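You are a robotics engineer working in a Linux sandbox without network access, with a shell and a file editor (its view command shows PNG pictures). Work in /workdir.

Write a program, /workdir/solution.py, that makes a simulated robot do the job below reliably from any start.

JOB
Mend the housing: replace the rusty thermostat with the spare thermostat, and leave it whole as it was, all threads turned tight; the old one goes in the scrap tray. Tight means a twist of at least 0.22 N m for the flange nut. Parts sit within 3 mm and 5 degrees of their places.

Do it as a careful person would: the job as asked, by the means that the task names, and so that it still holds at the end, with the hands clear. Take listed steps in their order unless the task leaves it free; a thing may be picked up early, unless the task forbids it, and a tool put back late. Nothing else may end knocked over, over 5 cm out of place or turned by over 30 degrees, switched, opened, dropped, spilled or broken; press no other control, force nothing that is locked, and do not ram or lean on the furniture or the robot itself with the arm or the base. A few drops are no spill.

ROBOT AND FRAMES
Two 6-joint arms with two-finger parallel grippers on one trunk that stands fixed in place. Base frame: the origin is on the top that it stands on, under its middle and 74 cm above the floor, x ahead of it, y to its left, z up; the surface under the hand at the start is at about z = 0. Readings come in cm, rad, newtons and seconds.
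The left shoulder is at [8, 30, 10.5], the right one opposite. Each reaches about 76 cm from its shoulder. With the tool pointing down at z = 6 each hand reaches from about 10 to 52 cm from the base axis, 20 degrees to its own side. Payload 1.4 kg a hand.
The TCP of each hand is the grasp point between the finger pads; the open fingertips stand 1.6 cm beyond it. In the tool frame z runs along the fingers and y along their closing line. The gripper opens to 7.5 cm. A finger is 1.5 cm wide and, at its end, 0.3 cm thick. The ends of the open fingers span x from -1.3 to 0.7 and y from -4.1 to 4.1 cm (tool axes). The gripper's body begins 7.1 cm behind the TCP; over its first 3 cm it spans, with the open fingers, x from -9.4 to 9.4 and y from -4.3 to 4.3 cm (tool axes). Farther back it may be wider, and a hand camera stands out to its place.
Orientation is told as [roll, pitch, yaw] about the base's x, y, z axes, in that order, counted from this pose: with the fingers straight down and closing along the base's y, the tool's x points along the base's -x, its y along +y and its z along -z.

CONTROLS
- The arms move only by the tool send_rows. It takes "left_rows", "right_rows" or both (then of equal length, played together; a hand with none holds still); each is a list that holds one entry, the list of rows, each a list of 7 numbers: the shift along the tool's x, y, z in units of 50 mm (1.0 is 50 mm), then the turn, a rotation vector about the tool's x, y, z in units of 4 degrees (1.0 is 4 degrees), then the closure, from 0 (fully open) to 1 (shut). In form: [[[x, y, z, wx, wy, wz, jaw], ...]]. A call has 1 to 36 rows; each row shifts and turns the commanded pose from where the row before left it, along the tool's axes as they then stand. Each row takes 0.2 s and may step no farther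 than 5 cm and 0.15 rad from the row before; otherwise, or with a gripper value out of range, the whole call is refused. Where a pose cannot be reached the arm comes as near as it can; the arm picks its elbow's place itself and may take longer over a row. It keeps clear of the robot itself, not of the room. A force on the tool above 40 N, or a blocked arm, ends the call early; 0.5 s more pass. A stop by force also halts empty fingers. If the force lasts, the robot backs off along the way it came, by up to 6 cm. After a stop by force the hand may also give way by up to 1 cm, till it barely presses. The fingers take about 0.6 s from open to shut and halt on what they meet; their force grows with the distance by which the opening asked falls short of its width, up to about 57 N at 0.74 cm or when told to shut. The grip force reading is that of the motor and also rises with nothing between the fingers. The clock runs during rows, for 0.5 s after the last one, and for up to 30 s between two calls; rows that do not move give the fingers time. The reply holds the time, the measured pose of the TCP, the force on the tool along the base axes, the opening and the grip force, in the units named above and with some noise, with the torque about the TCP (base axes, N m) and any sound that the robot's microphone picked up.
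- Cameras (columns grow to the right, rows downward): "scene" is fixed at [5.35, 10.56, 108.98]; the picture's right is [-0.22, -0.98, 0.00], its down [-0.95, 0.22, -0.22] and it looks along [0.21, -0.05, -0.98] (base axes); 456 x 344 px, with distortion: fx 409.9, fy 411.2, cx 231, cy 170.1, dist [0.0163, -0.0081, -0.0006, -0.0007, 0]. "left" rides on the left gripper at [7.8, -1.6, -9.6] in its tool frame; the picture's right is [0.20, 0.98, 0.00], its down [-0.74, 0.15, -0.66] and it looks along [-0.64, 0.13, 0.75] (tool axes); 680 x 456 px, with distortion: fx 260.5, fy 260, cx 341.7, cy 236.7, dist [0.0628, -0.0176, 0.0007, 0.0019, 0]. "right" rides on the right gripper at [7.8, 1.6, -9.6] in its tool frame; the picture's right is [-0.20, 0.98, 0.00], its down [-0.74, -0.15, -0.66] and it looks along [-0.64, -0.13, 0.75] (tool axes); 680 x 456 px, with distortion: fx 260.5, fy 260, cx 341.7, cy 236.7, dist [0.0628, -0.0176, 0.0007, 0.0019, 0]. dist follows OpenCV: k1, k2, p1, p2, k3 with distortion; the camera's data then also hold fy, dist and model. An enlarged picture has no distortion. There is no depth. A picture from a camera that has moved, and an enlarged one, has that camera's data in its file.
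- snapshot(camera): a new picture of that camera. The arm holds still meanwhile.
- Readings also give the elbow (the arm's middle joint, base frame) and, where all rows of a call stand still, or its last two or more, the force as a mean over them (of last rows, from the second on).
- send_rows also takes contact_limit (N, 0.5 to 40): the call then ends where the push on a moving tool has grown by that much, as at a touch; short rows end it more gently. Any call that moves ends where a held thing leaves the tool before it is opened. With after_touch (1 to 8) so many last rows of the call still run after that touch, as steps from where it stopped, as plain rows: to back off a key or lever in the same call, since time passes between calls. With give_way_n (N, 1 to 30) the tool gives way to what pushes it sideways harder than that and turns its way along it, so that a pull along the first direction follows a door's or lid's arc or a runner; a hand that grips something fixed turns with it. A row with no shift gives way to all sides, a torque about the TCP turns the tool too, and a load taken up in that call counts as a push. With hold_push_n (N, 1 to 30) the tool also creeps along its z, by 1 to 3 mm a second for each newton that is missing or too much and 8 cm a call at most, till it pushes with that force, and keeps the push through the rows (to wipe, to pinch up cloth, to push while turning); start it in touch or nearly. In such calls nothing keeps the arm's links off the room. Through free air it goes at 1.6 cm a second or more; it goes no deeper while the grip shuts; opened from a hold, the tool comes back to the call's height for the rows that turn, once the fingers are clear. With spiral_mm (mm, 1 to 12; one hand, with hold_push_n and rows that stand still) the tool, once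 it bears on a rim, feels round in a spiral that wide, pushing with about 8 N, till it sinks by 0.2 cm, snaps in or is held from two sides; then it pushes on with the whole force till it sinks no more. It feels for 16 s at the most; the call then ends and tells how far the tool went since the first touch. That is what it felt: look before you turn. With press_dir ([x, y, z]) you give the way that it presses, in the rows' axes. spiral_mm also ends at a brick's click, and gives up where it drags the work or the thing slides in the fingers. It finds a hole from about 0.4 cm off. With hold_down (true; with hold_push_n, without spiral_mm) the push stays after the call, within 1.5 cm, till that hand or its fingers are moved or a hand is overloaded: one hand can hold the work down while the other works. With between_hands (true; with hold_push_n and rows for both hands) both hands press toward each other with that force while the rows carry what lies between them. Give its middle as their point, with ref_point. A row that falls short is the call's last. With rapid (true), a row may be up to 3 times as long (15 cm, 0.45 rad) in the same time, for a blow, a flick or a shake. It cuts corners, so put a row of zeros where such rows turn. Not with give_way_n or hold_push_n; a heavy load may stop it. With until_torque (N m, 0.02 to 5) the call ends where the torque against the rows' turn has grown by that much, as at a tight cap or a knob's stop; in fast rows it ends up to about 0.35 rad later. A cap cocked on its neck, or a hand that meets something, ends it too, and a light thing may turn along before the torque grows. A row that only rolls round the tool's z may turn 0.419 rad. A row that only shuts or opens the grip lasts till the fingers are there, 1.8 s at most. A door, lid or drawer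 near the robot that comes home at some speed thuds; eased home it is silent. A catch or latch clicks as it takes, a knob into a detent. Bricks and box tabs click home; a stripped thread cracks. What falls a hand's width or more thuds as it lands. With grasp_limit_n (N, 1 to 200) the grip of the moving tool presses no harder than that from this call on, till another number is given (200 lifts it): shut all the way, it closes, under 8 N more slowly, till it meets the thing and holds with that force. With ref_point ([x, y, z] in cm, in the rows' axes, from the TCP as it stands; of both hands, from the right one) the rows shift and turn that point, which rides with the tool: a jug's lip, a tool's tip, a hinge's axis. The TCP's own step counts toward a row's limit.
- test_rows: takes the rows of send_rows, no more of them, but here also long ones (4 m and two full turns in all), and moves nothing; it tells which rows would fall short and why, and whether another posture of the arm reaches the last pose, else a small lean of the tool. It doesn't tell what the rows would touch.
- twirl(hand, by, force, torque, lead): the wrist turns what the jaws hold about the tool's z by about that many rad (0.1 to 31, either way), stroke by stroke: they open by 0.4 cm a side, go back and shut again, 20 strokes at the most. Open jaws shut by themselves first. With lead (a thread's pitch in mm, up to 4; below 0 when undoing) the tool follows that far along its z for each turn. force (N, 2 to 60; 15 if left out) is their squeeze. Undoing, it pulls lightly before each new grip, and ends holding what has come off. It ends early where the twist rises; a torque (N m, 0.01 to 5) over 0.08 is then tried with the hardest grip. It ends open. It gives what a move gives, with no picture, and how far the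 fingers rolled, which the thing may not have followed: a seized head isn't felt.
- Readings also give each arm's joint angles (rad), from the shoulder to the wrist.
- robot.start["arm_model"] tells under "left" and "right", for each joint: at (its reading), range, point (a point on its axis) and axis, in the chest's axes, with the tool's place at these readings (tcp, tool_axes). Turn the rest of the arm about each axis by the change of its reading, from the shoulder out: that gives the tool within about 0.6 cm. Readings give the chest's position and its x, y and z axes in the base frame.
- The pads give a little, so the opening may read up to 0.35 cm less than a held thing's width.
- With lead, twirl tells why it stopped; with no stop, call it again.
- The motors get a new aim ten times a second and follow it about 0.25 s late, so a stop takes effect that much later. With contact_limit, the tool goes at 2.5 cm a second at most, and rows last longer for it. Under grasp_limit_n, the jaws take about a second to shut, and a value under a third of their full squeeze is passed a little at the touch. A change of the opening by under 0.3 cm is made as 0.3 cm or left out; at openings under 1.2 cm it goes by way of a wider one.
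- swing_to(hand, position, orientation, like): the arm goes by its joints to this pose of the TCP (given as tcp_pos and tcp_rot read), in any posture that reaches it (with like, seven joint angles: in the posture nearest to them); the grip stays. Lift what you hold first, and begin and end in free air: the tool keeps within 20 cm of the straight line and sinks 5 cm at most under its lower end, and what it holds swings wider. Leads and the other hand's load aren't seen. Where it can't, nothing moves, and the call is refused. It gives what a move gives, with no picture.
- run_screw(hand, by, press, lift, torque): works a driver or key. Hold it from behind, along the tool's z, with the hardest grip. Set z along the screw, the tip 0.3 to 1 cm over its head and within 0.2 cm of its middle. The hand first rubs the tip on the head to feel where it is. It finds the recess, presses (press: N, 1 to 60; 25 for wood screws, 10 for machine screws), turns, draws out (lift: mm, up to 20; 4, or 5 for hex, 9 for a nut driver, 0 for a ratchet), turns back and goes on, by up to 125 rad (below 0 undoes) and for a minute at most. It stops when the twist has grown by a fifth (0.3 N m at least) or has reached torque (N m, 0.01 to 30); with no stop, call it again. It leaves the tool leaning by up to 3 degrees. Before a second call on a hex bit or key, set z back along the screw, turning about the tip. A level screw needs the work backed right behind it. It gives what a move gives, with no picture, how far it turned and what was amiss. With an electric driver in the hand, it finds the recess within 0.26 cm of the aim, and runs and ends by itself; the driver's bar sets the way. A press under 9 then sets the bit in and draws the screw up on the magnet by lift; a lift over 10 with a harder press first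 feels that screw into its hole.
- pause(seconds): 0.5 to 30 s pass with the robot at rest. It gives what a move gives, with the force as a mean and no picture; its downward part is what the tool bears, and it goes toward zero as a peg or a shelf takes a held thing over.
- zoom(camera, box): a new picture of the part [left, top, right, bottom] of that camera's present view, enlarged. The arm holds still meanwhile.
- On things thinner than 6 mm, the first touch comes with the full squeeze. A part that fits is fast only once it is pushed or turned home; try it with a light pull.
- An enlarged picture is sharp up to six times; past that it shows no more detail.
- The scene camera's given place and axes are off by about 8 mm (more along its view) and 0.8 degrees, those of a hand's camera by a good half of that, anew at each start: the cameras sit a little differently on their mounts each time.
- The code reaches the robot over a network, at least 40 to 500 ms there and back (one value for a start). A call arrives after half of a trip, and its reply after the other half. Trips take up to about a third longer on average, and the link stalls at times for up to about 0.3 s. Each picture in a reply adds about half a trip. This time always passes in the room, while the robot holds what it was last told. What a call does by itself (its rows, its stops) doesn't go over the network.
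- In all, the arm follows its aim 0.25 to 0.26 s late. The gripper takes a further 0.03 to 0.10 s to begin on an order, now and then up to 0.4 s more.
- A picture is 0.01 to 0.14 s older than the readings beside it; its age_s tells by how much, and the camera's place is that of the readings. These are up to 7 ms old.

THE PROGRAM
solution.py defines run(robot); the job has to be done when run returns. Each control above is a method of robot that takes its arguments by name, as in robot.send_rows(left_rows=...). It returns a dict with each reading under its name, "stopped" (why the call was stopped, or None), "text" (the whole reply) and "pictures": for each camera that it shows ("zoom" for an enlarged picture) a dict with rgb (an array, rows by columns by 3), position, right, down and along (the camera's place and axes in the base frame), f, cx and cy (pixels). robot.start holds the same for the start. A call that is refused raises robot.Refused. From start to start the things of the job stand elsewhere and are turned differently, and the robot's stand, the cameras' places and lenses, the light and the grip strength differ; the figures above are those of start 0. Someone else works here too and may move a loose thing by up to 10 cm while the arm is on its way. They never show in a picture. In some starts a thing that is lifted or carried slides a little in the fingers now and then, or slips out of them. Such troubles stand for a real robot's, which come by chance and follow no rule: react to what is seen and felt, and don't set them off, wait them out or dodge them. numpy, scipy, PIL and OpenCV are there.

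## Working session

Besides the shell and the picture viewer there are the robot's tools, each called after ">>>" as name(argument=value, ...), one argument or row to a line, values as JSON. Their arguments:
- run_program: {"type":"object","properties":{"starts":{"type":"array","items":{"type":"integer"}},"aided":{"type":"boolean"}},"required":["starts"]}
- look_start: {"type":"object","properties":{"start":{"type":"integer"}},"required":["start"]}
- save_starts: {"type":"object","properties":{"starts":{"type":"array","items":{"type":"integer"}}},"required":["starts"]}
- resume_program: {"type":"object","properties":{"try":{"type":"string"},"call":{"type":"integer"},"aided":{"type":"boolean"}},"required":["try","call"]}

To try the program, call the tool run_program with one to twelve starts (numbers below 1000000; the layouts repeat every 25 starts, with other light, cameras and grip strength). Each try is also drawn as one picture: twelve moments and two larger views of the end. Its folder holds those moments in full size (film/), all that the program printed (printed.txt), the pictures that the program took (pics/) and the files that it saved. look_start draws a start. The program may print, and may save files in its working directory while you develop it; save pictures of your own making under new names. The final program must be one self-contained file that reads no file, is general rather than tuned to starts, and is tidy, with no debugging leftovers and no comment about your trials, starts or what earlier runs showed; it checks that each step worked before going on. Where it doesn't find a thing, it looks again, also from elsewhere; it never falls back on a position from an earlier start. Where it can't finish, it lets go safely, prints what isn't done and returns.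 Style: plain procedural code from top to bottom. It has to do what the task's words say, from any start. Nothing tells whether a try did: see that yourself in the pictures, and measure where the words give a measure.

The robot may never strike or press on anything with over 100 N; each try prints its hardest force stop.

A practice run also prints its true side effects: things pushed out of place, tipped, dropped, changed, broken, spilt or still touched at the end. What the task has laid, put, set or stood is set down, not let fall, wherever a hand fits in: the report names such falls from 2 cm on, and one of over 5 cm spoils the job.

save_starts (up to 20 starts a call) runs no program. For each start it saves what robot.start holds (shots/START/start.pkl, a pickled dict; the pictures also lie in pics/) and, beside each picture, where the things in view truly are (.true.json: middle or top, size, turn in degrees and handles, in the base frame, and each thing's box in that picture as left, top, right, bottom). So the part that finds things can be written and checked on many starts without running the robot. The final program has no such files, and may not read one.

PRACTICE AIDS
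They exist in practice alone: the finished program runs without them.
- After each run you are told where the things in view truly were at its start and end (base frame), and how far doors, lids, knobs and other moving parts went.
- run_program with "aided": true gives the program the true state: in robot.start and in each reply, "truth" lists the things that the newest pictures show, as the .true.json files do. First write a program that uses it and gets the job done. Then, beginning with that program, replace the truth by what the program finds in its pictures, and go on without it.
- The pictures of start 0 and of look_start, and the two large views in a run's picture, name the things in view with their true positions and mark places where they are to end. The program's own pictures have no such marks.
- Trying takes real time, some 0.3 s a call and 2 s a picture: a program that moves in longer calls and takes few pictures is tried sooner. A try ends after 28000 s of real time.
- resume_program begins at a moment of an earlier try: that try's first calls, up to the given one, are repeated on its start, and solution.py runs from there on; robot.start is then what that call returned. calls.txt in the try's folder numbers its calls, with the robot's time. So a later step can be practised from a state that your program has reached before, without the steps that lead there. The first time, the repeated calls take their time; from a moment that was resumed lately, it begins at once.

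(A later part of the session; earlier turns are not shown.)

```bash
cd /workdir; python3 -c "
import json,pickle,collections
d=collections.defaultdict(list)
for s in range(28):
    try: t=json.load(open(f'shots/{s}/pics/000_scene.true.json'))
    except: continue
    p=pickle.load(open(f'shots/{s}/start.pkl','rb'))
    c=p['pictures']['scene']
    print(s,c['position'],c['along'],c['f'],c['rgb'].shape,p['pictures']['left']['f'],p['pictures']['left']['rgb'].shape,p['left_tcp_pos'],p['chest position'])
    for x in t['things']: d[x['name']].append((s,x.get('centre',x.get('top')),x['size'],x['yaw'],x.get('tilt')))
for k,v in d.items():
    print(k)
    for x in v: print('   ',*x)
"; python3 -c "
import numpy,scipy,cv2,PIL;print(numpy.__version__,scipy.__version__,cv2.__version__,PIL.__version__)"; python3 -c "import matplotlib"; which gcc g++
```

```text
0 [  5.35  10.56 108.98] [ 0.2133 -0.0483 -0.9758] 409.9 (344, 456, 3) 260.5 (456, 680, 3) [39.84, 29.66, 11.24] [0.0, 0.02, 10.52]
1 [ 13.85  19.88 107.26] [ 0.1189 -0.2312 -0.9656] 345.2 (344, 456, 3) 260.5 (456, 680, 3) [39.42, 29.58, 11.33] [-0.0, 0.01, 10.5]
2 [-21.32  50.9   72.77] [ 0.597  -0.5791 -0.5551] 463.4 (344, 456, 3) 260.5 (456, 680, 3) [39.65, 29.59, 11.24] [0.01, -0.02, 10.51]
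3 [-12.18 -12.4  141.43] [ 0.2747  0.0807 -0.9581] 463.4 (344, 456, 3) 260.5 (456, 680, 3) [39.79, 29.57, 11.24] [0.01, 0.01, 10.5]
4 [-16.98 -16.52 142.82] [ 0.3244  0.0404 -0.945 ] 463.4 (344, 456, 3) 260.5 (456, 680, 3) [39.72, 29.59, 11.22] [-0.0, 0.01, 10.51]
5 [-16.02 -40.75  79.91] [ 0.4814  0.5123 -0.7112] 452.1 (344, 456, 3) 260.5 (456, 680, 3) [39.54, 29.62, 11.26] [0.0, 0.0, 10.51]
6 [-18.13  37.21  95.85] [ 0.3804 -0.4264 -0.8206] 422.5 (344, 456, 3) 260.5 (456, 680, 3) [39.9, 29.6, 11.21] [-0.01, 0.0, 10.5]
7 [ -0.47  -9.97 103.02] [ 0.2265  0.1248 -0.966 ] 462.9 (344, 456, 3) 260.5 (456, 680, 3) [39.34, 29.6, 11.26] [-0.01, 0.02, 10.52]
8 [-1.98 14.72 98.  ] [ 0.3061 -0.1206 -0.9443] 388.6 (344, 456, 3) 260.5 (456, 680, 3) [39.64, 29.62, 10.97] [-0.0, 0.01, 10.5]
9 [ 10.37  -9.34 108.15] [ 0.2285  0.0406 -0.9727] 423.8 (344, 456, 3) 260.5 (456, 680, 3) [39.68, 29.58, 11.24] [-0.0, 0.0, 10.5]
10 [-22.09 -13.64 144.92] [ 0.3472  0.0245 -0.9375] 463.4 (344, 456, 3) 260.5 (456, 680, 3) [39.81, 29.59, 11.21] [-0.01, -0.01, 10.5]
11 [  2.95  -7.41 112.86] [ 0.2139  0.0236 -0.9766] 404.7 (344, 456, 3) 260.5 (456, 680, 3) [39.82, 29.62, 11.25] [0.0, -0.01, 10.52]
12 [  0.38 -19.49 102.12] [ 0.2701  0.1796 -0.9459] 409.8 (344, 456, 3) 260.5 (456, 680, 3) [39.9, 29.61, 11.19] [0.0, -0.0, 10.51]
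13 [ -2.61  -1.51 101.7 ] [ 0.2297 -0.001  -0.9733] 448.4 (344, 456, 3) 260.5 (456, 680, 3) [40.01, 29.6, 10.28] [-0.0, 0.02, 10.51]
14 [-32.24 -43.45  76.12] [ 0.7069  0.3957 -0.5862] 463.4 (344, 456, 3) 260.5 (456, 680, 3) [39.66, 29.63, 11.18] [0.0, -0.01, 10.5]
15 [-12.75 -40.65  83.61] [ 0.4247  0.5476 -0.7209] 463.4 (344, 456, 3) 260.5 (456, 680, 3) [39.9, 29.58, 11.25] [0.01, -0.0, 10.51]
16 [  1.35 -24.43 109.53] [ 0.2259  0.1447 -0.9634] 430.6 (344, 456, 3) 260.5 (456, 680, 3) [39.59, 29.57, 13.03] [0.01, -0.01, 10.51]
17 [ -1.54 -22.41 108.68] [ 0.2442  0.158  -0.9568] 410.1 (344, 456, 3) 260.5 (456, 680, 3) [39.8, 29.64, 11.2] [-0.02, 0.0, 10.5]
18 [ 3.0000e-02 -1.4470e+01  1.0962e+02] [ 0.2475  0.1614 -0.9553] 426.1 (344, 456, 3) 260.5 (456, 680, 3) [39.9, 29.56, 11.18] [0.01, -0.0, 10.5]
19 [ 17.73 -52.47  97.19] [ 0.1412  0.5419 -0.8285] 433.4 (344, 456, 3) 260.5 (456, 680, 3) [39.8, 29.65, 11.22] [-0.01, 0.01, 10.49]
20 [  8.53  -1.43 109.35] [ 0.1785  0.0037 -0.9839] 378.6 (344, 456, 3) 260.5 (456, 680, 3) [39.79, 29.57, 11.19] [-0.01, 0.01, 10.51]
21 [ -3.41  14.39 104.74] [ 0.3234 -0.2443 -0.9142] 401.7 (344, 456, 3) 260.5 (456, 680, 3) [39.39, 29.58, 11.28] [0.0, 0.01, 10.51]
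22 [-17.64 -34.62  84.58] [ 0.4733  0.5103 -0.718 ] 463.4 (344, 456, 3) 260.5 (456, 680, 3) [39.65, 29.58, 11.02] [-0.0, 0.01, 10.51]
23 [ -3.03  -5.46 106.84] [ 0.2077  0.0771 -0.9752] 418.3 (344, 456, 3) 260.5 (456, 680, 3) [39.69, 29.6, 11.23] [-0.0, 0.01, 10.49]
24 [  1.11  -3.39 103.95] [ 0.2578  0.025  -0.9659] 398.7 (344, 456, 3) 260.5 (456, 680, 3) [39.81, 29.61, 11.18] [0.01, -0.01, 10.5]
25 [  6.79   9.48 109.4 ] [ 0.1973 -0.0377 -0.9796] 408.1 (344, 456, 3) 260.5 (456, 680, 3) [39.85, 29.66, 11.25] [-0.0, -0.01, 10.51]
26 [-28.09  80.61 152.89] [ 0.3201 -0.4873 -0.8125] 463.4 (344, 456, 3) 260.5 (456, 680, 3) [39.39, 29.58, 11.34] [0.0, 0.02, 10.5]
27 [-64.55  56.53 143.6 ] [ 0.5407 -0.3689 -0.756 ] 463.4 (344, 456, 3) 260.5 (456, 680, 3) [39.67, 29.59, 11.23] [0.0, 0.01, 10.49]
spare thermostat
    0 [15.3, -3.8, 2.5] [5.4, 5.4, 5.0] 83.0 0
    1 [21.2, -9.1, 2.5] [5.4, 5.4, 5.0] -1.0 0
    2 [31.8, -0.8, 2.5] [5.4, 5.4, 5.0] -5.0 0
    3 [14.8, -3.4, 2.5] [5.4, 5.4, 5.0] 93.0 0
    4 [23.5, -13.2, 2.5] [5.4, 5.4, 5.0] -68.0 0
    5 [18.9, -8.2, 2.5] [5.4, 5.4, 5.0] 164.0 0
    6 [19.7, -11.9, 2.5] [5.4, 5.4, 5.0] -60.0 0
    7 [14.6, 2.5, 2.5] [5.4, 5.4, 5.0] -112.0 0
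    8 [20.8, -4.8, 2.5] [5.4, 5.4, 5.0] -92.0 0
    9 [38.0, -3.6, 2.5] [5.4, 5.4, 5.0] 50.0 0
    10 [35.4, -9.7, 2.5] [5.4, 5.4, 5.0] -110.0 0
    11 [18.6, -8.7, 2.5] [5.4, 5.4, 5.0] -7.0 0
    12 [19.6, -6.7, 2.5] [5.4, 5.4, 5.0] -113.0 0
    13 [19.7, -20.1, 2.5] [5.4, 5.4, 5.0] 65.0 0
    14 [21.8, -2.7, 2.5] [5.4, 5.4, 5.0] -167.0 0
    15 [20.9, -5.8, 2.5] [5.4, 5.4, 5.0] -22.0 0
    16 [13.2, -15.8, 2.5] [5.4, 5.4, 5.0] -141.0 0
    17 [20.2, -18.4, 2.5] [5.4, 5.4, 5.0] -81.0 0
    18 [17.8, 9.1, 2.5] [5.4, 5.4, 5.0] 90.0 0
    19 [19.3, 4.7, 2.5] [5.4, 5.4, 5.0] 87.0 0
    20 [20.6, -13.1, 2.5] [5.4, 5.4, 5.0] 18.0 0
    21 [22.4, -14.2, 2.5] [5.4, 5.4, 5.0] -96.0 0
    22 [22.3, -1.8, 2.5] [5.4, 5.4, 5.0] -13.0 0
    23 [13.6, -10.5, 2.5] [5.4, 5.4, 5.0] 31.0 0
    24 [20.8, -12.2, 2.5] [5.4, 5.4, 5.0] 144.0 0
    25 [15.3, -3.8, 2.5] [5.4, 5.4, 5.0] 83.0 0
    26 [21.2, -9.1, 2.5] [5.4, 5.4, 5.0] -1.0 0
    27 [31.8, -0.8, 2.5] [5.4, 5.4, 5.0] -5.0 0
green gasket
    0 [34.0, -11.0, 6.8] [11.1, 10.8, 0.3] -90.0 0
    1 [34.0, -11.0, 6.8] [11.1, 10.8, 0.3] -90.0 0
    2 [34.0, -11.0, 6.8] [11.1, 10.8, 0.3] -90.0 0
    3 [34.0, -16.0, 6.8] [11.1, 10.8, 0.3] -90.0 0
    4 [34.0, -16.0, 6.8] [11.1, 10.8, 0.3] -90.0 0
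    5 [34.0, -11.0, 6.8] [11.1, 10.8, 0.3] -90.0 0
    6 [34.0, -11.0, 6.8] [11.1, 10.8, 0.3] -90.0 0
    7 [29.0, -11.0, 6.8] [11.1, 10.8, 0.3] -90.0 0
    8 [34.0, -11.0, 6.8] [11.1, 10.8, 0.3] -90.0 0
    9 [34.0, -21.0, 6.8] [11.1, 10.8, 0.3] -90.0 0
    10 [34.0, -21.0, 6.8] [11.1, 10.8, 0.3] -90.0 0
    11 [34.0, -11.0, 6.8] [11.1, 10.8, 0.3] -90.0 0
    12 [34.0, -11.0, 6.8] [11.1, 10.8, 0.3] -90.0 0
    13 [29.0, -16.0, 6.8] [11.1, 10.8, 0.3] -90.0 0
    14 [34.0, -11.0, 6.8] [11.1, 10.8, 0.3] -90.0 0
    15 [34.0, -1.0, 6.8] [11.1, 10.8, 0.3] -90.0 0
    16 [34.0, -21.0, 6.8] [11.1, 10.8, 0.3] -90.0 0
    17 [34.0, -16.0, 6.8] [11.1, 10.8, 0.3] -90.0 0
    18 [34.0, -1.0, 6.8] [11.1, 10.8, 0.3] -90.0 0
    19 [34.0, -6.0, 6.8] [11.1, 10.8, 0.3] -90.0 0
    20 [34.0, -16.0, 6.8] [11.1, 10.8, 0.3] -90.0 0
    21 [34.0, -11.0, 6.8] [11.1, 10.8, 0.3] -90.0 0
    22 [34.0, -1.0, 6.8] [11.1, 10.8, 0.3] -90.0 0
    23 [29.0, -11.0, 6.8] [11.1, 10.8, 0.3] -90.0 0
    24 [34.0, -21.0, 6.8] [11.1, 10.8, 0.3] -90.0 0
    25 [34.0, -11.0, 6.8] [11.1, 10.8, 0.3] -90.0 0
    26 [34.0, -11.0, 6.8] [11.1, 10.8, 0.3] -90.0 0
    27 [34.0, -11.0, 6.8] [11.1, 10.8, 0.3] -90.0 0
outlet elbow
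    0 [35.1, -11.0, 10.9] [11.1, 8.9, 8.0] -90.0 0
    1 [35.1, -11.0, 10.9] [11.1, 8.9, 8.0] -90.0 0
    2 [35.1, -11.0, 10.9] [11.1, 8.9, 8.0] -90.0 0
    3 [35.1, -16.0, 10.9] [11.1, 8.9, 8.0] -90.0 0
    4 [35.1, -16.0, 10.9] [11.1, 8.9, 8.0] -90.0 0
    5 [35.1, -11.0, 10.9] [11.1, 8.9, 8.0] -90.0 0
    6 [35.1, -11.0, 10.9] [11.1, 8.9, 8.0] -90.0 0
    7 [30.1, -11.0, 10.9] [11.1, 8.9, 8.0] -90.0 0
    8 [35.1, -11.0, 10.9] [11.1, 8.9, 8.0] -90.0 0
    9 [35.1, -21.0, 10.9] [11.1, 8.9, 8.0] -90.0 0
    10 [35.1, -21.0, 10.9] [11.1, 8.9, 8.0] -90.0 0
    11 [35.1, -11.0, 10.9] [11.1, 8.9, 8.0] -90.0 0
    12 [35.1, -11.0, 10.9] [11.1, 8.9, 8.0] -90.0 0
    13 [30.1, -16.0, 10.9] [11.1, 8.9, 8.0] -90.0 0
    14 [35.1, -11.0, 10.9] [11.1, 8.9, 8.0] -90.0 0
    15 [35.1, -1.0, 10.9] [11.1, 8.9, 8.0] -90.0 0
    16 [35.1, -21.0, 10.9] [11.1, 8.9, 8.0] -90.0 0
    17 [35.1, -16.0, 10.9] [11.1, 8.9, 8.0] -90.0 0
    18 [35.1, -1.0, 10.9] [11.1, 8.9, 8.0] -90.0 0
    19 [35.1, -6.0, 10.9] [11.1, 8.9, 8.0] -90.0 0
    20 [35.1, -16.0, 10.9] [11.1, 8.9, 8.0] -90.0 0
    21 [35.1, -11.0, 10.9] [11.1, 8.9, 8.0] -90.0 0
    22 [35.1, -1.0, 10.9] [11.1, 8.9, 8.0] -90.0 0
    23 [30.1, -11.0, 10.9] [11.1, 8.9, 8.0] -90.0 0
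    24 [35.1, -21.0, 10.9] [11.1, 8.9, 8.0] -90.0 0
    25 [35.1, -11.0, 10.9] [11.1, 8.9, 8.0] -90.0 0
    26 [35.1, -11.0, 10.9] [11.1, 8.9, 8.0] -90.0 0
    27 [35.1, -11.0, 10.9] [11.1, 8.9, 8.0] -90.0 0
flange nut
    0 [34.0, -6.7, 8.2] [1.7, 1.7, 0.8] -90.0 0
    0 [34.0, -15.3, 8.2] [1.7, 1.7, 0.8] -90.0 0
    1 [34.0, -15.3, 8.2] [1.7, 1.7, 0.8] -90.0 0
    2 [34.0, -6.7, 8.2] [1.7, 1.7, 0.8] -90.0 0
    2 [34.0, -15.3, 8.2] [1.7, 1.7, 0.8] -90.0 0
    3 [34.0, -11.7, 8.2] [1.7, 1.7, 0.8] -90.0 0
    3 [34.0, -20.3, 8.2] [1.7, 1.7, 0.8] -90.0 0
    4 [34.0, -20.3, 8.2] [1.7, 1.7, 0.8] -90.0 0
    5 [34.0, -6.7, 8.2] [1.7, 1.7, 0.8] -90.0 0
    5 [34.0, -15.3, 8.2] [1.7, 1.7, 0.8] -90.0 0
    6 [34.0, -6.7, 8.2] [1.7, 1.7, 0.8] -90.0 0
    6 [34.0, -15.3, 8.2] [1.7, 1.7, 0.8] -90.0 0
    7 [29.0, -6.7, 8.2] [1.7, 1.7, 0.8] -90.0 0
    7 [29.0, -15.3, 8.2] [1.7, 1.7, 0.8] -90.0 0
    8 [34.0, -6.7, 8.2] [1.7, 1.7, 0.8] -90.0 0
    8 [34.0, -15.3, 8.2] [1.7, 1.7, 0.8] -90.0 0
    9 [34.0, -16.7, 8.2] [1.7, 1.7, 0.8] -90.0 0
    9 [34.0, -25.3, 8.2] [1.7, 1.7, 0.8] -90.0 0
    10 [34.0, -25.3, 8.2] [1.7, 1.7, 0.8] -90.0 0
    11 [34.0, -6.7, 8.2] [1.7, 1.7, 0.8] -90.0 0
    11 [34.0, -15.3, 8.2] [1.7, 1.7, 0.8] -90.0 0
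    12 [34.0, -6.7, 8.2] [1.7, 1.7, 0.8] -90.0 0
    12 [34.0, -15.3, 8.2] [1.7, 1.7, 0.8] -90.0 0
    13 [29.0, -11.7, 8.2] [1.7, 1.7, 0.8] -90.0 0
    13 [29.0, -20.3, 8.2] [1.7, 1.7, 0.8] -90.0 0
    14 [34.0, -6.7, 8.2] [1.7, 1.7, 0.8] -90.0 0
    14 [34.0, -15.3, 8.2] [1.7, 1.7, 0.8] -90.0 0
    15 [34.0, 3.3, 8.2] [1.7, 1.7, 0.8] -90.0 0
    15 [34.0, -5.3, 8.2] [1.7, 1.7, 0.8] -90.0 0
    16 [34.0, -16.7, 8.2] [1.7, 1.7, 0.8] -90.0 0
    16 [34.0, -25.3, 8.2] [1.7, 1.7, 0.8] -90.0 0
    17 [34.0, -11.7, 8.2] [1.7, 1.7, 0.8] -90.0 0
    17 [34.0, -20.3, 8.2] [1.7, 1.7, 0.8] -90.0 0
    18 [34.0, 3.3, 8.2] [1.7, 1.7, 0.8] -90.0 0
    18 [34.0, -5.3, 8.2] [1.7, 1.7, 0.8] -90.0 0
    19 [34.0, -1.7, 8.2] [1.7, 1.7, 0.8] -90.0 0
    19 [34.0, -10.3, 8.2] [1.7, 1.7, 0.8] -90.0 0
    20 [34.0, -11.7, 8.2] [1.7, 1.7, 0.8] -90.0 0
    20 [34.0, -20.3, 8.2] [1.7, 1.7, 0.8] -90.0 0
    21 [34.0, -6.7, 8.2] [1.7, 1.7, 0.8] -90.0 0
    21 [34.0, -15.3, 8.2] [1.7, 1.7, 0.8] -90.0 0
    22 [34.0, 3.3, 8.2] [1.7, 1.7, 0.8] -90.0 0
    22 [34.0, -5.3, 8.2] [1.7, 1.7, 0.8] -90.0 0
    23 [29.0, -6.7, 8.2] [1.7, 1.7, 0.8] -90.0 0
    23 [29.0, -15.3, 8.2] [1.7, 1.7, 0.8] -90.0 0
    24 [34.0, -16.7, 8.2] [1.7, 1.7, 0.8] -90.0 0
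    24 [34.0, -25.3, 8.2] [1.7, 1.7, 0.8] -90.0 0
    25 [34.0, -6.7, 8.2] [1.7, 1.7, 0.8] -90.0 0
    25 [34.0, -15.3, 8.2] [1.7, 1.7, 0.8] -90.0 0
    27 [34.0, -15.3, 8.2] [1.7, 1.7, 0.8] -90.0 0
scrap
    0 [26.8, 20.5, 0.4] [12.4, 9.4] -83.0 None
    1 [26.3, 20.5, 0.4] [12.4, 9.4] -112.0 None
    3 [27.6, 22.2, 0.4] [12.4, 9.4] -72.0 None
    4 [29.7, 17.6, 0.4] [12.4, 9.4] -75.0 None
    5 [27.3, 21.3, 0.4] [12.4, 9.4] -89.0 None
    7 [25.4, 23.4, 0.4] [12.4, 9.4] -96.0 None
    8 [28.0, 23.5, 0.4] [12.4, 9.4] -100.0 None
    9 [27.8, 16.6, 0.4] [12.4, 9.4] -119.0 None
    10 [14.7, 7.0, 0.4] [12.4, 9.4] -57.0 None
    11 [29.4, 22.7, 0.4] [12.4, 9.4] -82.0 None
    12 [28.0, 20.3, 0.4] [12.4, 9.4] -106.0 None
    13 [22.5, 21.0, 0.4] [12.4, 9.4] -120.0 None
    14 [26.3, 21.0, 0.4] [12.4, 9.4] -108.0 None
    15 [30.6, 37.4, 0.4] [12.4, 9.4] -110.0 None
    16 [30.9, 16.7, 0.4] [12.4, 9.4] -99.0 None
    17 [15.4, 12.6, 0.4] [12.4, 9.4] -74.0 None
    18 [28.7, 36.5, 0.4] [12.4, 9.4] -57.0 None
    19 [31.0, 25.0, 0.4] [12.4, 9.4] -96.0 None
    20 [15.1, 7.1, 0.4] [12.4, 9.4] -60.0 None
    21 [29.1, 21.9, 0.4] [12.4, 9.4] -62.0 None
    22 [31.1, 31.8, 0.4] [12.4, 9.4] -97.0 None
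    23 [21.3, 22.2, 0.4] [12.4, 9.4] -115.0 None
    24 [25.3, 16.2, 0.4] [12.4, 9.4] -85.0 None
    25 [26.8, 20.5, 0.4] [12.4, 9.4] -83.0 None
gasket rest
    0 [26.0, -31.0, 0.6] [6.8, 5.0, 1.2] -90.0 0
    1 [26.0, -31.0, 0.6] [6.8, 5.0, 1.2] -90.0 0
    2 [26.0, -31.0, 0.6] [6.8, 5.0, 1.2] -90.0 0
    4 [26.0, -36.0, 0.6] [6.8, 5.0, 1.2] -90.0 0
    5 [26.0, -31.0, 0.6] [6.8, 5.0, 1.2] -90.0 0
    6 [26.0, -31.0, 0.6] [6.8, 5.0, 1.2] -90.0 0
    7 [21.0, -31.0, 0.6] [6.8, 5.0, 1.2] -90.0 0
    8 [26.0, -31.0, 0.6] [6.8, 5.0, 1.2] -90.0 0
    9 [26.0, -41.0, 0.6] [6.8, 5.0, 1.2] -90.0 0
    10 [26.0, -41.0, 0.6] [6.8, 5.0, 1.2] -90.0 0
    11 [26.0, -31.0, 0.6] [6.8, 5.0, 1.2] -90.0 0
    12 [26.0, -31.0, 0.6] [6.8, 5.0, 1.2] -90.0 0
    13 [21.0, -36.0, 0.6] [6.8, 5.0, 1.2] -90.0 0
    14 [26.0, -31.0, 0.6] [6.8, 5.0, 1.2] -90.0 0
    15 [26.0, -21.0, 0.6] [6.8, 5.0, 1.2] -90.0 0
    16 [26.0, -41.0, 0.6] [6.8, 5.0, 1.2] -90.0 0
    18 [26.0, -21.0, 0.6] [6.8, 5.0, 1.2] -90.0 0
    19 [26.0, -26.0, 0.6] [6.8, 5.0, 1.2] -90.0 0
    20 [26.0, -36.0, 0.6] [6.8, 5.0, 1.2] -90.0 0
    21 [26.0, -31.0, 0.6] [6.8, 5.0, 1.2] -90.0 0
    22 [26.0, -21.0, 0.6] [6.8, 5.0, 1.2] -90.0 0
    23 [21.0, -31.0, 0.6] [6.8, 5.0, 1.2] -90.0 0
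    25 [26.0, -31.0, 0.6] [6.8, 5.0, 1.2] -90.0 0
    26 [26.0, -31.0, 0.6] [6.8, 5.0, 1.2] -90.0 0
    27 [26.0, -31.0, 0.6] [6.8, 5.0, 1.2] -90.0 0
scrap tray
    0 [26.8, 20.5, 1.1] [13.0, 10.0, 2.2] -83.0 0
    1 [26.3, 20.5, 1.1] [13.0, 10.0, 2.2] -112.0 0
    2 [27.9, 21.6, 1.1] [13.0, 10.0, 2.2] -123.0 0
    3 [27.6, 22.2, 1.1] [13.0, 10.0, 2.2] -72.0 0
    4 [29.7, 17.6, 1.1] [13.0, 10.0, 2.2] -75.0 0
    5 [27.3, 21.3, 1.1] [13.0, 10.0, 2.2] -89.0 0
    6 [29.9, 27.0, 1.1] [13.0, 10.0, 2.2] -119.0 0
    7 [25.4, 23.4, 1.1] [13.0, 10.0, 2.2] -96.0 0
    8 [28.0, 23.5, 1.1] [13.0, 10.0, 2.2] -100.0 0
    9 [27.8, 16.6, 1.1] [13.0, 10.0, 2.2] -119.0 0
    10 [14.7, 7.0, 1.1] [13.0, 10.0, 2.2] -57.0 0
    11 [29.4, 22.7, 1.1] [13.0, 10.0, 2.2] -82.0 0
    12 [28.0, 20.3, 1.1] [13.0, 10.0, 2.2] -106.0 0
    13 [22.5, 21.0, 1.1] [13.0, 10.0, 2.2] -120.0 0
    14 [26.3, 21.0, 1.1] [13.0, 10.0, 2.2] -108.0 0
    15 [30.6, 37.4, 1.1] [13.0, 10.0, 2.2] -110.0 0
    16 [30.9, 16.7, 1.1] [13.0, 10.0, 2.2] -99.0 0
    17 [15.4, 12.6, 1.1] [13.0, 10.0, 2.2] -74.0 0
    18 [28.7, 36.5, 1.1] [13.0, 10.0, 2.2] -57.0 0
    19 [31.0, 25.0, 1.1] [13.0, 10.0, 2.2] -96.0 0
    20 [15.1, 7.1, 1.1] [13.0, 10.0, 2.2] -60.0 0
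    21 [29.1, 21.9, 1.1] [13.0, 10.0, 2.2] -62.0 0
    22 [31.1, 31.8, 1.1] [13.0, 10.0, 2.2] -97.0 0
    23 [21.3, 22.2, 1.1] [13.0, 10.0, 2.2] -115.0 0
    24 [25.3, 16.2, 1.1] [13.0, 10.0, 2.2] -85.0 0
    25 [26.8, 20.5, 1.1] [13.0, 10.0, 2.2] -83.0 0
    26 [26.3, 20.5, 1.1] [13.0, 10.0, 2.2] -112.0 0
    27 [27.9, 21.6, 1.1] [13.0, 10.0, 2.2] -123.0 0
bench spanner
    0 [41.5, 13.3, 1.4] [17.4, 3.0, 0.9] -112.0 2
    1 [43.7, 11.4, 1.4] [17.4, 3.0, 0.9] -112.0 2
    2 [40.9, 14.2, 1.4] [17.4, 3.0, 0.9] -78.0 2
    3 [49.9, -5.1, 1.4] [17.4, 3.0, 0.9] -74.0 2
    4 [41.6, 13.0, 1.4] [17.4, 3.0, 0.9] -84.0 2
    5 [41.8, 9.4, 1.4] [17.4, 3.0, 0.9] -62.0 2
    6 [42.7, 8.6, 1.4] [17.4, 3.0, 0.9] -93.0 2
    7 [36.9, 16.6, 1.4] [17.4, 3.0, 0.9] -99.0 2
    8 [39.5, 14.8, 1.4] [17.4, 3.0, 0.9] -99.0 2
    9 [47.9, 3.9, 1.4] [17.4, 3.0, 0.9] -69.0 2
    10 [44.4, 5.3, 1.4] [17.4, 3.0, 0.9] -82.0 2
    11 [47.8, 15.1, 1.4] [17.4, 3.0, 0.9] -109.0 2
    12 [42.4, 10.3, 1.4] [17.4, 3.0, 0.9] -71.0 2
    13 [35.6, 13.2, 1.4] [17.4, 3.0, 0.9] -76.0 2
    14 [47.0, 11.9, 1.4] [17.4, 3.0, 0.9] -127.0 2
    15 [44.5, 25.3, 1.4] [17.4, 3.0, 0.9] -97.0 2
    16 [43.5, 6.3, 1.4] [17.4, 3.0, 0.9] -96.0 2
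    17 [44.7, 8.9, 1.4] [17.4, 3.0, 0.9] -62.0 2
    18 [41.2, 21.3, 1.4] [17.4, 3.0, 0.9] -88.0 2
    19 [43.1, 19.5, 1.4] [17.4, 3.0, 0.9] -101.0 2
    20 [41.0, 6.5, 1.4] [17.4, 3.0, 0.9] -86.0 2
    21 [41.8, 16.8, 1.4] [17.4, 3.0, 0.9] -93.0 2
    22 [43.6, 21.0, 1.4] [17.4, 3.0, 0.9] -89.0 2
    23 [41.7, 14.1, 1.4] [17.4, 3.0, 0.9] -95.0 2
    24 [40.4, 6.1, 1.4] [17.4, 3.0, 0.9] -96.0 2
    25 [41.5, 13.3, 1.4] [17.4, 3.0, 0.9] -112.0 2
    26 [43.7, 11.4, 1.4] [17.4, 3.0, 0.9] -112.0 2
    27 [40.9, 14.2, 1.4] [17.4, 3.0, 0.9] -78.0 2
spanner rest
    0 [41.5, 13.3, 0.6] [8.0, 5.0, 1.2] -112.0 0
    1 [43.7, 11.4, 0.6] [8.0, 5.0, 1.2] -112.0 0
    2 [40.9, 14.2, 0.6] [8.0, 5.0, 1.2] -78.0 0
    3 [49.9, -5.1, 0.6] [8.0, 5.0, 1.2] -74.0 0
    4 [41.6, 13.0, 0.6] [8.0, 5.0, 1.2] -84.0 0
    5 [41.8, 9.4, 0.6] [8.0, 5.0, 1.2] -62.0 0
    6 [42.7, 8.6, 0.6] [8.0, 5.0, 1.2] -93.0 0
    7 [36.9, 16.6, 0.6] [8.0, 5.0, 1.2] -99.0 0
    8 [39.5, 14.8, 0.6] [8.0, 5.0, 1.2] -99.0 0
    9 [47.9, 3.9, 0.6] [8.0, 5.0, 1.2] -69.0 0
    10 [44.4, 5.3, 0.6] [8.0, 5.0, 1.2] -82.0 0
    11 [47.8, 15.1, 0.6] [8.0, 5.0, 1.2] -109.0 0
    12 [42.4, 10.3, 0.6] [8.0, 5.0, 1.2] -71.0 0
    13 [35.6, 13.2, 0.6] [8.0, 5.0, 1.2] -76.0 0
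    14 [47.0, 11.9, 0.6] [8.0, 5.0, 1.2] -127.0 0
    15 [44.5, 25.3, 0.6] [8.0, 5.0, 1.2] -97.0 0
    16 [43.5, 6.3, 0.6] [8.0, 5.0, 1.2] -96.0 0
    17 [44.7, 8.9, 0.6] [8.0, 5.0, 1.2] -62.0 0
    18 [41.2, 21.3, 0.6] [8.0, 5.0, 1.2] -88.0 0
    19 [43.1, 19.5, 0.6] [8.0, 5.0, 1.2] -101.0 0
    20 [41.0, 6.5, 0.6] [8.0, 5.0, 1.2] -86.0 0
    21 [41.8, 16.8, 0.6] [8.0, 5.0, 1.2] -93.0 0
    22 [43.6, 21.0, 0.6] [8.0, 5.0, 1.2] -89.0 0
    23 [41.7, 14.1, 0.6] [8.0, 5.0, 1.2] -95.0 0
    24 [40.4, 6.1, 0.6] [8.0, 5.0, 1.2] -96.0 0
    25 [41.5, 13.3, 0.6] [8.0, 5.0, 1.2] -112.0 0
    26 [43.7, 11.4, 0.6] [8.0, 5.0, 1.2] -112.0 0
    27 [40.9, 14.2, 0.6] [8.0, 5.0, 1.2] -78.0 0
leaflet
    0 [62.8, -19.5, 13.3] [42.0, 19.3, 26.5] -100.0 0
    1 [66.6, -16.8, 13.3] [42.0, 19.3, 26.5] -98.0 0
    2 [62.0, -18.9, 13.3] [42.0, 19.3, 26.5] -79.0 0
    3 [68.6, -8.9, 13.3] [42.0, 19.3, 26.5] -87.0 0
    4 [64.8, -26.0, 13.3] [42.0, 19.3, 26.5] -75.0 0
    5 [64.1, -6.0, 13.3] [42.0, 19.3, 26.5] -102.0 0
    6 [61.1, -16.3, 13.3] [42.0, 19.3, 26.5] -78.0 0
    7 [54.9, -9.1, 13.3] [42.0, 19.3, 26.5] -94.0 0
    8 [61.6, -12.8, 13.3] [42.0, 19.3, 26.5] -108.0 0
    9 [62.3, -30.2, 13.3] [42.0, 19.3, 26.5] -106.0 0
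    10 [55.0, -29.1, 13.3] [42.0, 19.3, 26.5] -86.0 0
    11 [67.6, -21.1, 13.3] [42.0, 19.3, 26.5] -90.0 0
    12 [66.4, -4.7, 13.3] [42.0, 19.3, 26.5] -82.0 0
    13 [52.2, -4.4, 13.3] [42.0, 19.3, 26.5] -85.0 0
    14 [59.9, -24.7, 13.3] [42.0, 19.3, 26.5] -101.0 0
    15 [66.2, 5.7, 13.3] [42.0, 19.3, 26.5] -94.0 0
    16 [56.8, -30.0, 13.3] [42.0, 19.3, 26.5] -103.0 0
    17 [61.0, -24.3, 13.3] [42.0, 19.3, 26.5] -97.0 0
    18 [59.8, -10.5, 13.3] [42.0, 19.3, 26.5] -80.0 0
    19 [62.8, -14.5, 13.3] [42.0, 19.3, 26.5] -75.0 0
    20 [65.3, -5.0, 13.3] [42.0, 19.3, 26.5] -75.0 0
    21 [63.9, -11.7, 13.3] [42.0, 19.3, 26.5] -72.0 0
    22 [59.7, 5.6, 13.3] [42.0, 19.3, 26.5] -96.0 0
    23 [56.5, -19.2, 13.3] [42.0, 19.3, 26.5] -101.0 0
    24 [62.9, -14.8, 13.3] [42.0, 19.3, 26.5] -100.0 0
    25 [62.8, -19.5, 13.3] [42.0, 19.3, 26.5] -100.0 0
    26 [66.6, -16.8, 13.3] [42.0, 19.3, 26.5] -98.0 0
    27 [62.0, -18.9, 13.3] [42.0, 19.3, 26.5] -79.0 0
thermostat holder
    0 [29.0, 7.0, 1.7] [6.8, 6.8, 3.3] -90.0 0
    1 [29.0, 7.0, 1.7] [6.8, 6.8, 3.3] -90.0 0
    2 [29.0, 7.0, 1.7] [6.8, 6.8, 3.3] -90.0 0
    3 [29.0, 2.0, 1.7] [6.8, 6.8, 3.3] -90.0 0
    4 [29.0, 2.0, 1.7] [6.8, 6.8, 3.3] -90.0 0
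    5 [29.0, 7.0, 1.7] [6.8, 6.8, 3.3] -90.0 0
    6 [29.0, 7.0, 1.7] [6.8, 6.8, 3.3] -90.0 0
    7 [24.0, 7.0, 1.7] [6.8, 6.8, 3.3] -90.0 0
    8 [29.0, 7.0, 1.7] [6.8, 6.8, 3.3] -90.0 0
    9 [29.0, -3.0, 1.7] [6.8, 6.8, 3.3] -90.0 0
    10 [29.0, -3.0, 1.7] [6.8, 6.8, 3.3] -90.0 0
    11 [29.0, 7.0, 1.7] [6.8, 6.8, 3.3] -90.0 0
    12 [29.0, 7.0, 1.7] [6.8, 6.8, 3.3] -90.0 0
    13 [24.0, 2.0, 1.7] [6.8, 6.8, 3.3] -90.0 0
    14 [29.0, 7.0, 1.7] [6.8, 6.8, 3.3] -90.0 0
    15 [29.0, 17.0, 1.7] [6.8, 6.8, 3.3] -90.0 0
    16 [29.0, -3.0, 1.7] [6.8, 6.8, 3.3] -90.0 0
    17 [29.0, 2.0, 1.7] [6.8, 6.8, 3.3] -90.0 0
    18 [29.0, 17.0, 1.7] [6.8, 6.8, 3.3] -90.0 0
    19 [29.0, 12.0, 1.7] [6.8, 6.8, 3.3] -90.0 0
    20 [29.0, 2.0, 1.7] [6.8, 6.8, 3.3] -90.0 0
    21 [29.0, 7.0, 1.7] [6.8, 6.8, 3.3] -90.0 0
    22 [29.0, 17.0, 1.7] [6.8, 6.8, 3.3] -90.0 0
    23 [24.0, 7.0, 1.7] [6.8, 6.8, 3.3] -90.0 0
    24 [29.0, -3.0, 1.7] [6.8, 6.8, 3.3] -90.0 0
    25 [29.0, 7.0, 1.7] [6.8, 6.8, 3.3] -90.0 0
    26 [29.0, 7.0, 1.7] [6.8, 6.8, 3.3] -90.0 0
    27 [29.0, 7.0, 1.7] [6.8, 6.8, 3.3] -90.0 0
2.3.5 1.16.1 4.12.0 12.3.0Traceback (most recent call last):
  File "<string>", line 1, in <module>
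    import matplotlib
ModuleNotFoundError: No module named 'matplotlib'
which: no gcc in (/usr/local/sbin:/usr/local/bin:/usr/sbin:/usr/bin:/sbin:/bin)
which: no g++ in (/usr/local/sbin:/usr/local/bin:/usr/sbin:/usr/bin:/sbin:/bin)
```

```bash
cd /workdir; cat > solution.py <<'E'
import numpy as np
from PIL import Image
def run(robot):
    print(robot.start.get('truth'))
    for i,b in enumerate([[215,0,400,85],[215,0,310,85],[305,0,400,85],[250,95,335,175],[160,110,250,190],[260,190,305,230],[345,130,395,175]]):
        r=robot.zoom(camera='scene',box=b)
        print(r['text'])
        print({k:(v if k!='rgb' else v.shape) for k,v in r['pictures']['zoom'].items()})
    r=robot.zoom(camera='right',box=[280,220,480,420])
    print({k:(v if k!='rgb' else v.shape) for k,v in r['pictures']['zoom'].items()})
    r=robot.zoom(camera='left',box=[0,50,250,230])
    r=robot.send_rows(right_rows=[[[0,0,-0.5,0,0,0,0]]*6])
    print(r['text'], r['pictures'].keys())
    r=robot.send_rows(right_rows=[[[0,0.2,0,0,2,0,0]]*6])
    print(r['text'], r['pictures'].keys())
    print([x for x in dir(robot) if not x.startswith('_')])
E
```

```text
(no output)
```

>>> run_program(
  starts=[0],
  aided=true,
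)

```text
start 0: the program ran to its end; ended at 4 s after 11 calls; force stops 0; side effects: none; picture: runs/004_start0/film.png
truly, at the start (base frame, cm): spare thermostat middle [15.3, -3.8, 2.5], turned 83.0 degrees; green gasket middle [34.0, -11.0, 6.8], turned -90.0 degrees; outlet elbow middle [35.1, -11.0, 10.9], turned -90.0 degrees; flange nut middle [34.0, -6.7, 8.2], turned -90.0 degrees; flange nut middle [34.0, -15.3, 8.2], turned -90.0 degrees; scrap top [26.8, 20.5, 0.4], turned -83.0 degrees; gasket rest middle [26.0, -31.0, 0.6], turned -90.0 degrees; scrap tray middle [26.8, 20.5, 1.1], turned -83.0 degrees; bench spanner middle [41.5, 13.3, 1.4], turned -112.0 degrees; spanner rest middle [41.5, 13.3, 0.6], turned -112.0 degrees; leaflet middle [62.8, -19.5, 13.3], turned -100.0 degrees; thermostat holder middle [29.0, 7.0, 1.7], turned -90.0 degrees
truly, at the end (base frame, cm): spare thermostat middle [15.3, -3.8, 2.5], turned 83.0 degrees; green gasket middle [34.0, -11.0, 6.8], turned -90.0 degrees; outlet elbow middle [35.1, -11.0, 10.9], turned -90.0 degrees; flange nut middle [34.0, -6.7, 8.2], turned -90.0 degrees; flange nut middle [34.0, -15.3, 8.2], turned -90.0 degrees; scrap top [26.8, 20.5, 0.4], turned -83.0 degrees; scrap tray middle [26.8, 20.5, 1.1], turned -83.0 degrees; gasket rest middle [26.0, -31.0, 0.6], turned -90.0 degrees; bench spanner middle [41.5, 13.3, 1.4], turned -112.0 degrees; spanner rest middle [41.5, 13.3, 0.6], turned -112.0 degrees; leaflet middle [62.8, -19.5, 13.3], turned -100.0 degrees; thermostat holder middle [29.0, 7.0, 1.7], turned -90.0 degrees
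187]), 'along': array([ 0.2133, -0.0483, -0.9758]), 'f': 3565.0, 'cx': -219.9, 'cy': -172.5, 'age_s': 0.07, 'rgb': (347, 456, 3)}
7.74 times; it has an f, cx and cy of its own
{'position': array([  5.35,  10.56, 108.98]), 'right': array([-0.221 , -0.9753,  0.    ]), 'down': array([-0.9517,  0.2157, -0.2187]), 'along': array([ 0.2133, -0.0483, -0.9758]), 'f': 3171.0, 'cx': -845.9, 'cy': 308.4, 'age_s': 0.067, 'rgb': (347, 456, 3)}
{'position': array([ 32.36, -28.18,  21.75]), 'right': array([0.1852, 0.9827, 0.0027]), 'down': array([ 0.7595, -0.1449,  0.634 ]), 'along': array([ 0.6235, -0.1155, -0.7732]), 'f': 607.6, 'cx': 253.5, 'cy': 38.9, 'age_s': 0.069, 'rgb': (455, 680, 3)}
t: 3.1
left_tcp_pos: [39.84, 29.65, 11.24]
left_tcp_rot: [-0.005, 0.014, 0.0]
left_contact_force: [-0.1, -0.5, -0.4]
left_torque: [0.04, 0.01, 0.0]
left_width: 7.5
left_grasp_force: 0.1
left_joint angles: [0.007, 0.445, 0.0, 1.332, 1.379, 1.566, 0.007]
left_elbow: [19.41, 29.9, 34.3]
right_tcp_pos: [39.95, -29.59, 14.52]
right_tcp_rot: [0.009, 0.023, 0.021]
right_contact_force: [-2.1, -0.3, -0.9]
right_torque: [0.03, 0.0, 0.0]
right_width: 7.5
right_grasp_force: 0.1
right_joint angles: [0.009, 0.475, 0.0, 1.157, 1.532, 1.562, -0.01]
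right_elbow: [20.1, -29.91, 34.0]
right hand out of reach, approached as far as the arm can: row 2 (row 2: joint 4 at its end (1 is at the shoulder); short by 2.6 cm and 0.0 rad)
right joints allow a turn about the tool's z of: [2.094, -2.094]
chest position: [0.0, 0.02, 10.52]
chest axes: [[1.0, 0.0, 0.0], [0.0, 1.0, 0.0], [0.0, 0.0, 1.0]] dict_keys([])
t: 4.0
left_tcp_pos: [39.84, 29.65, 11.24]
left_tcp_rot: [-0.005, 0.014, 0.0]
left_contact_force: [0.0, -0.6, 0.0]
left_torque: [0.0, -0.03, -0.03]
left_width: 7.5
left_grasp_force: 0.0
left_joint angles: [0.007, 0.445, 0.0, 1.332, 1.379, 1.566, 0.007]
left_elbow: [19.41, 29.9, 34.3]
right_tcp_pos: [39.89, -29.55, 14.37]
right_tcp_rot: [0.009, 0.026, 0.021]
right_contact_force: [1.1, 0.2, 0.4]
right_torque: [-0.01, 0.03, -0.01]
right_width: 7.5
right_grasp_force: 0.1
right_joint angles: [0.01, 0.475, 0.0, 1.166, 1.529, 1.562, -0.01]
right_elbow: [20.1, -29.91, 34.0]
right hand out of reach, approached as far as the arm can: row 1 (row 1: joint 4 at its end (1 is at the shoulder); short by 0.8 cm and 0.14 rad)
right joints allow a turn about the tool's z of: [2.094, -2.094]
chest position: [0.0, 0.02, 10.52]
chest axes: [[1.0, 0.0, 0.0], [0.0, 1.0, 0.0], [0.0, 0.0, 1.0]] dict_keys([])
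['Refused', 'start']
```

```bash
cd /workdir; ls -R runs/004_start0; cat runs/004_start0/calls.txt; head -c 1500 runs/004_start0/printed.txt
```

```text
runs/004_start0:
calls.txt
film
film.png
pics
printed.txt
solution.py

runs/004_start0/film:
00_0s.png
01_0s.png
02_0s.png
03_0s.png
04_0s.png
05_0s.png
06_4s.png
07_4s.png
08_4s.png
09_4s.png
10_4s.png
11_4s.png

runs/004_start0/pics:
000_left.json
000_left.png
000_right.json
000_right.png
000_scene.json
000_scene.png
001_zoom.json
001_zoom.png
002_zoom.json
002_zoom.png
003_zoom.json
003_zoom.png
004_zoom.json
004_zoom.png
005_zoom.json
005_zoom.png
006_zoom.json
006_zoom.png
007_zoom.json
007_zoom.png
008_zoom.json
008_zoom.png
009_zoom.json
009_zoom.png
1 0.1 s zoom
2 0.3 s zoom
3 0.6 s zoom
4 0.8 s zoom
5 1.1 s zoom
6 1.3 s zoom
7 1.5 s zoom
8 1.8 s zoom
9 2.0 s zoom
10 3.1 s send_rows
11 4.0 s send_rows
[{'name': 'spare thermostat', 'centre': [15.3, -3.8, 2.5], 'size': [5.4, 5.4, 5.0], 'yaw': 83.0, 'tilt': 0, 'foot_top_z': [0.0, 5.0]}, {'name': 'green gasket', 'centre': [34.0, -11.0, 6.8], 'size': [11.1, 10.8, 0.3], 'yaw': -90.0, 'tilt': 0, 'foot_top_z': [6.6, 6.9]}, {'name': 'outlet elbow', 'centre': [35.1, -11.0, 10.9], 'size': [11.1, 8.9, 8.0], 'yaw': -90.0, 'tilt': 0, 'foot_top_z': [6.9, 14.9]}, {'name': 'flange nut', 'centre': [34.0, -6.7, 8.2], 'size': [1.7, 1.7, 0.8], 'yaw': -90.0, 'tilt': 0, 'foot_top_z': [7.8, 8.6]}, {'name': 'flange nut', 'centre': [34.0, -15.3, 8.2], 'size': [1.7, 1.7, 0.8], 'yaw': -90.0, 'tilt': 0, 'foot_top_z': [7.8, 8.6]}, {'name': 'scrap', 'top': [26.8, 20.5, 0.4], 'size': [12.4, 9.4], 'yaw': -83.0}, {'name': 'gasket rest', 'centre': [26.0, -31.0, 0.6], 'size': [6.8, 5.0, 1.2], 'yaw': -90.0, 'tilt': 0, 'foot_top_z': [0.0, 1.2]}, {'name': 'scrap tray', 'centre': [26.8, 20.5, 1.1], 'size':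 [13.0, 10.0, 2.2], 'yaw': -83.0, 'tilt': 0, 'foot_top_z': [0.0, 2.2]}, {'name': 'bench spanner', 'centre': [41.5, 13.3, 1.4], 'size': [17.4, 3.0, 0.9], 'yaw': -112.0, 'tilt': 2, 'foot_top_z': [0.9, 1.9], 'handles': [[41.4, 13.2, 1.4]]}, {'name': 'spanner rest', 'centre': [41.5, 13.3, 0.6], 'size': [8.0, 5.0, 1.2], 'yaw': -112.0, 'tilt': 0, 'foot_top_z': [0.0, 1.2]}, {'name': 'leaflet', 'centre': [62.8, -19.5, 13.3], 'size': [42.0, 19.3, 26.5], 'yaw': -100.0, 'tilt': 0, 'foot_top_z': [0.0, 26.5]}, {'name': 'thermostat holder', 'centre': [29.0, 7.0, 1.7], 'size'
```

View /workdir/runs/004_start0/film.png

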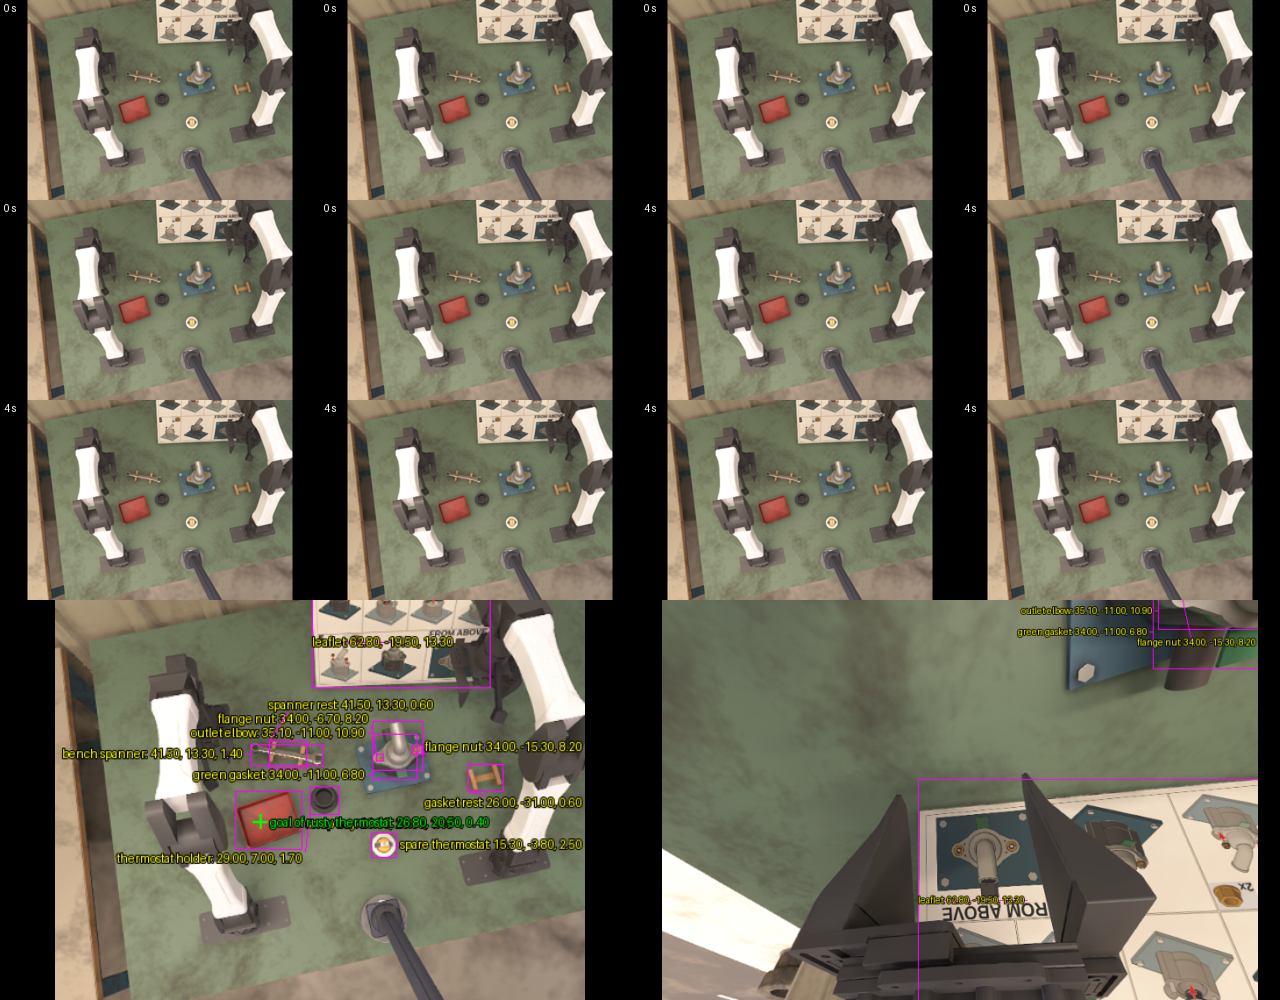

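```bash
cd /workdir; mkdir -p tools v; cat > tools/mont.py <<'E'
import sys
from PIL import Image, ImageDraw
# usage: mont.py out cols scale files...
out,cols,sc=sys.argv[1],int(sys.argv[2]),float(sys.argv[3])
ims=[Image.open(f).convert('RGB') for f in sys.argv[4:]]
ims=[i.resize((int(i.width*sc),int(i.height*sc)),Image.LANCZOS) for i in ims]
w=max(i.width for i in ims);h=max(i.height for i in ims)
M=Image.new('RGB',(w*cols,h*((len(ims)+cols-1)//cols)))
for k,i in enumerate(ims):
    M.paste(i,(w*(k%cols),h*(k//cols)))
    ImageDraw.Draw(M).text((w*(k%cols)+2,h*(k//cols)+2),'/'.join(sys.argv[4+k].split('/')[-3:]).replace('pics/',''),fill=(255,255,0))
M.save(out)
E
python3 tools/mont.py v/a.png 3 1 runs/004_start0/pics/00[2-7]_zoom.png;python3 tools/mont.py v/b.png 2 1 runs/004_start0/pics/00[89]_zoom.png
```

```text
(no output)
```

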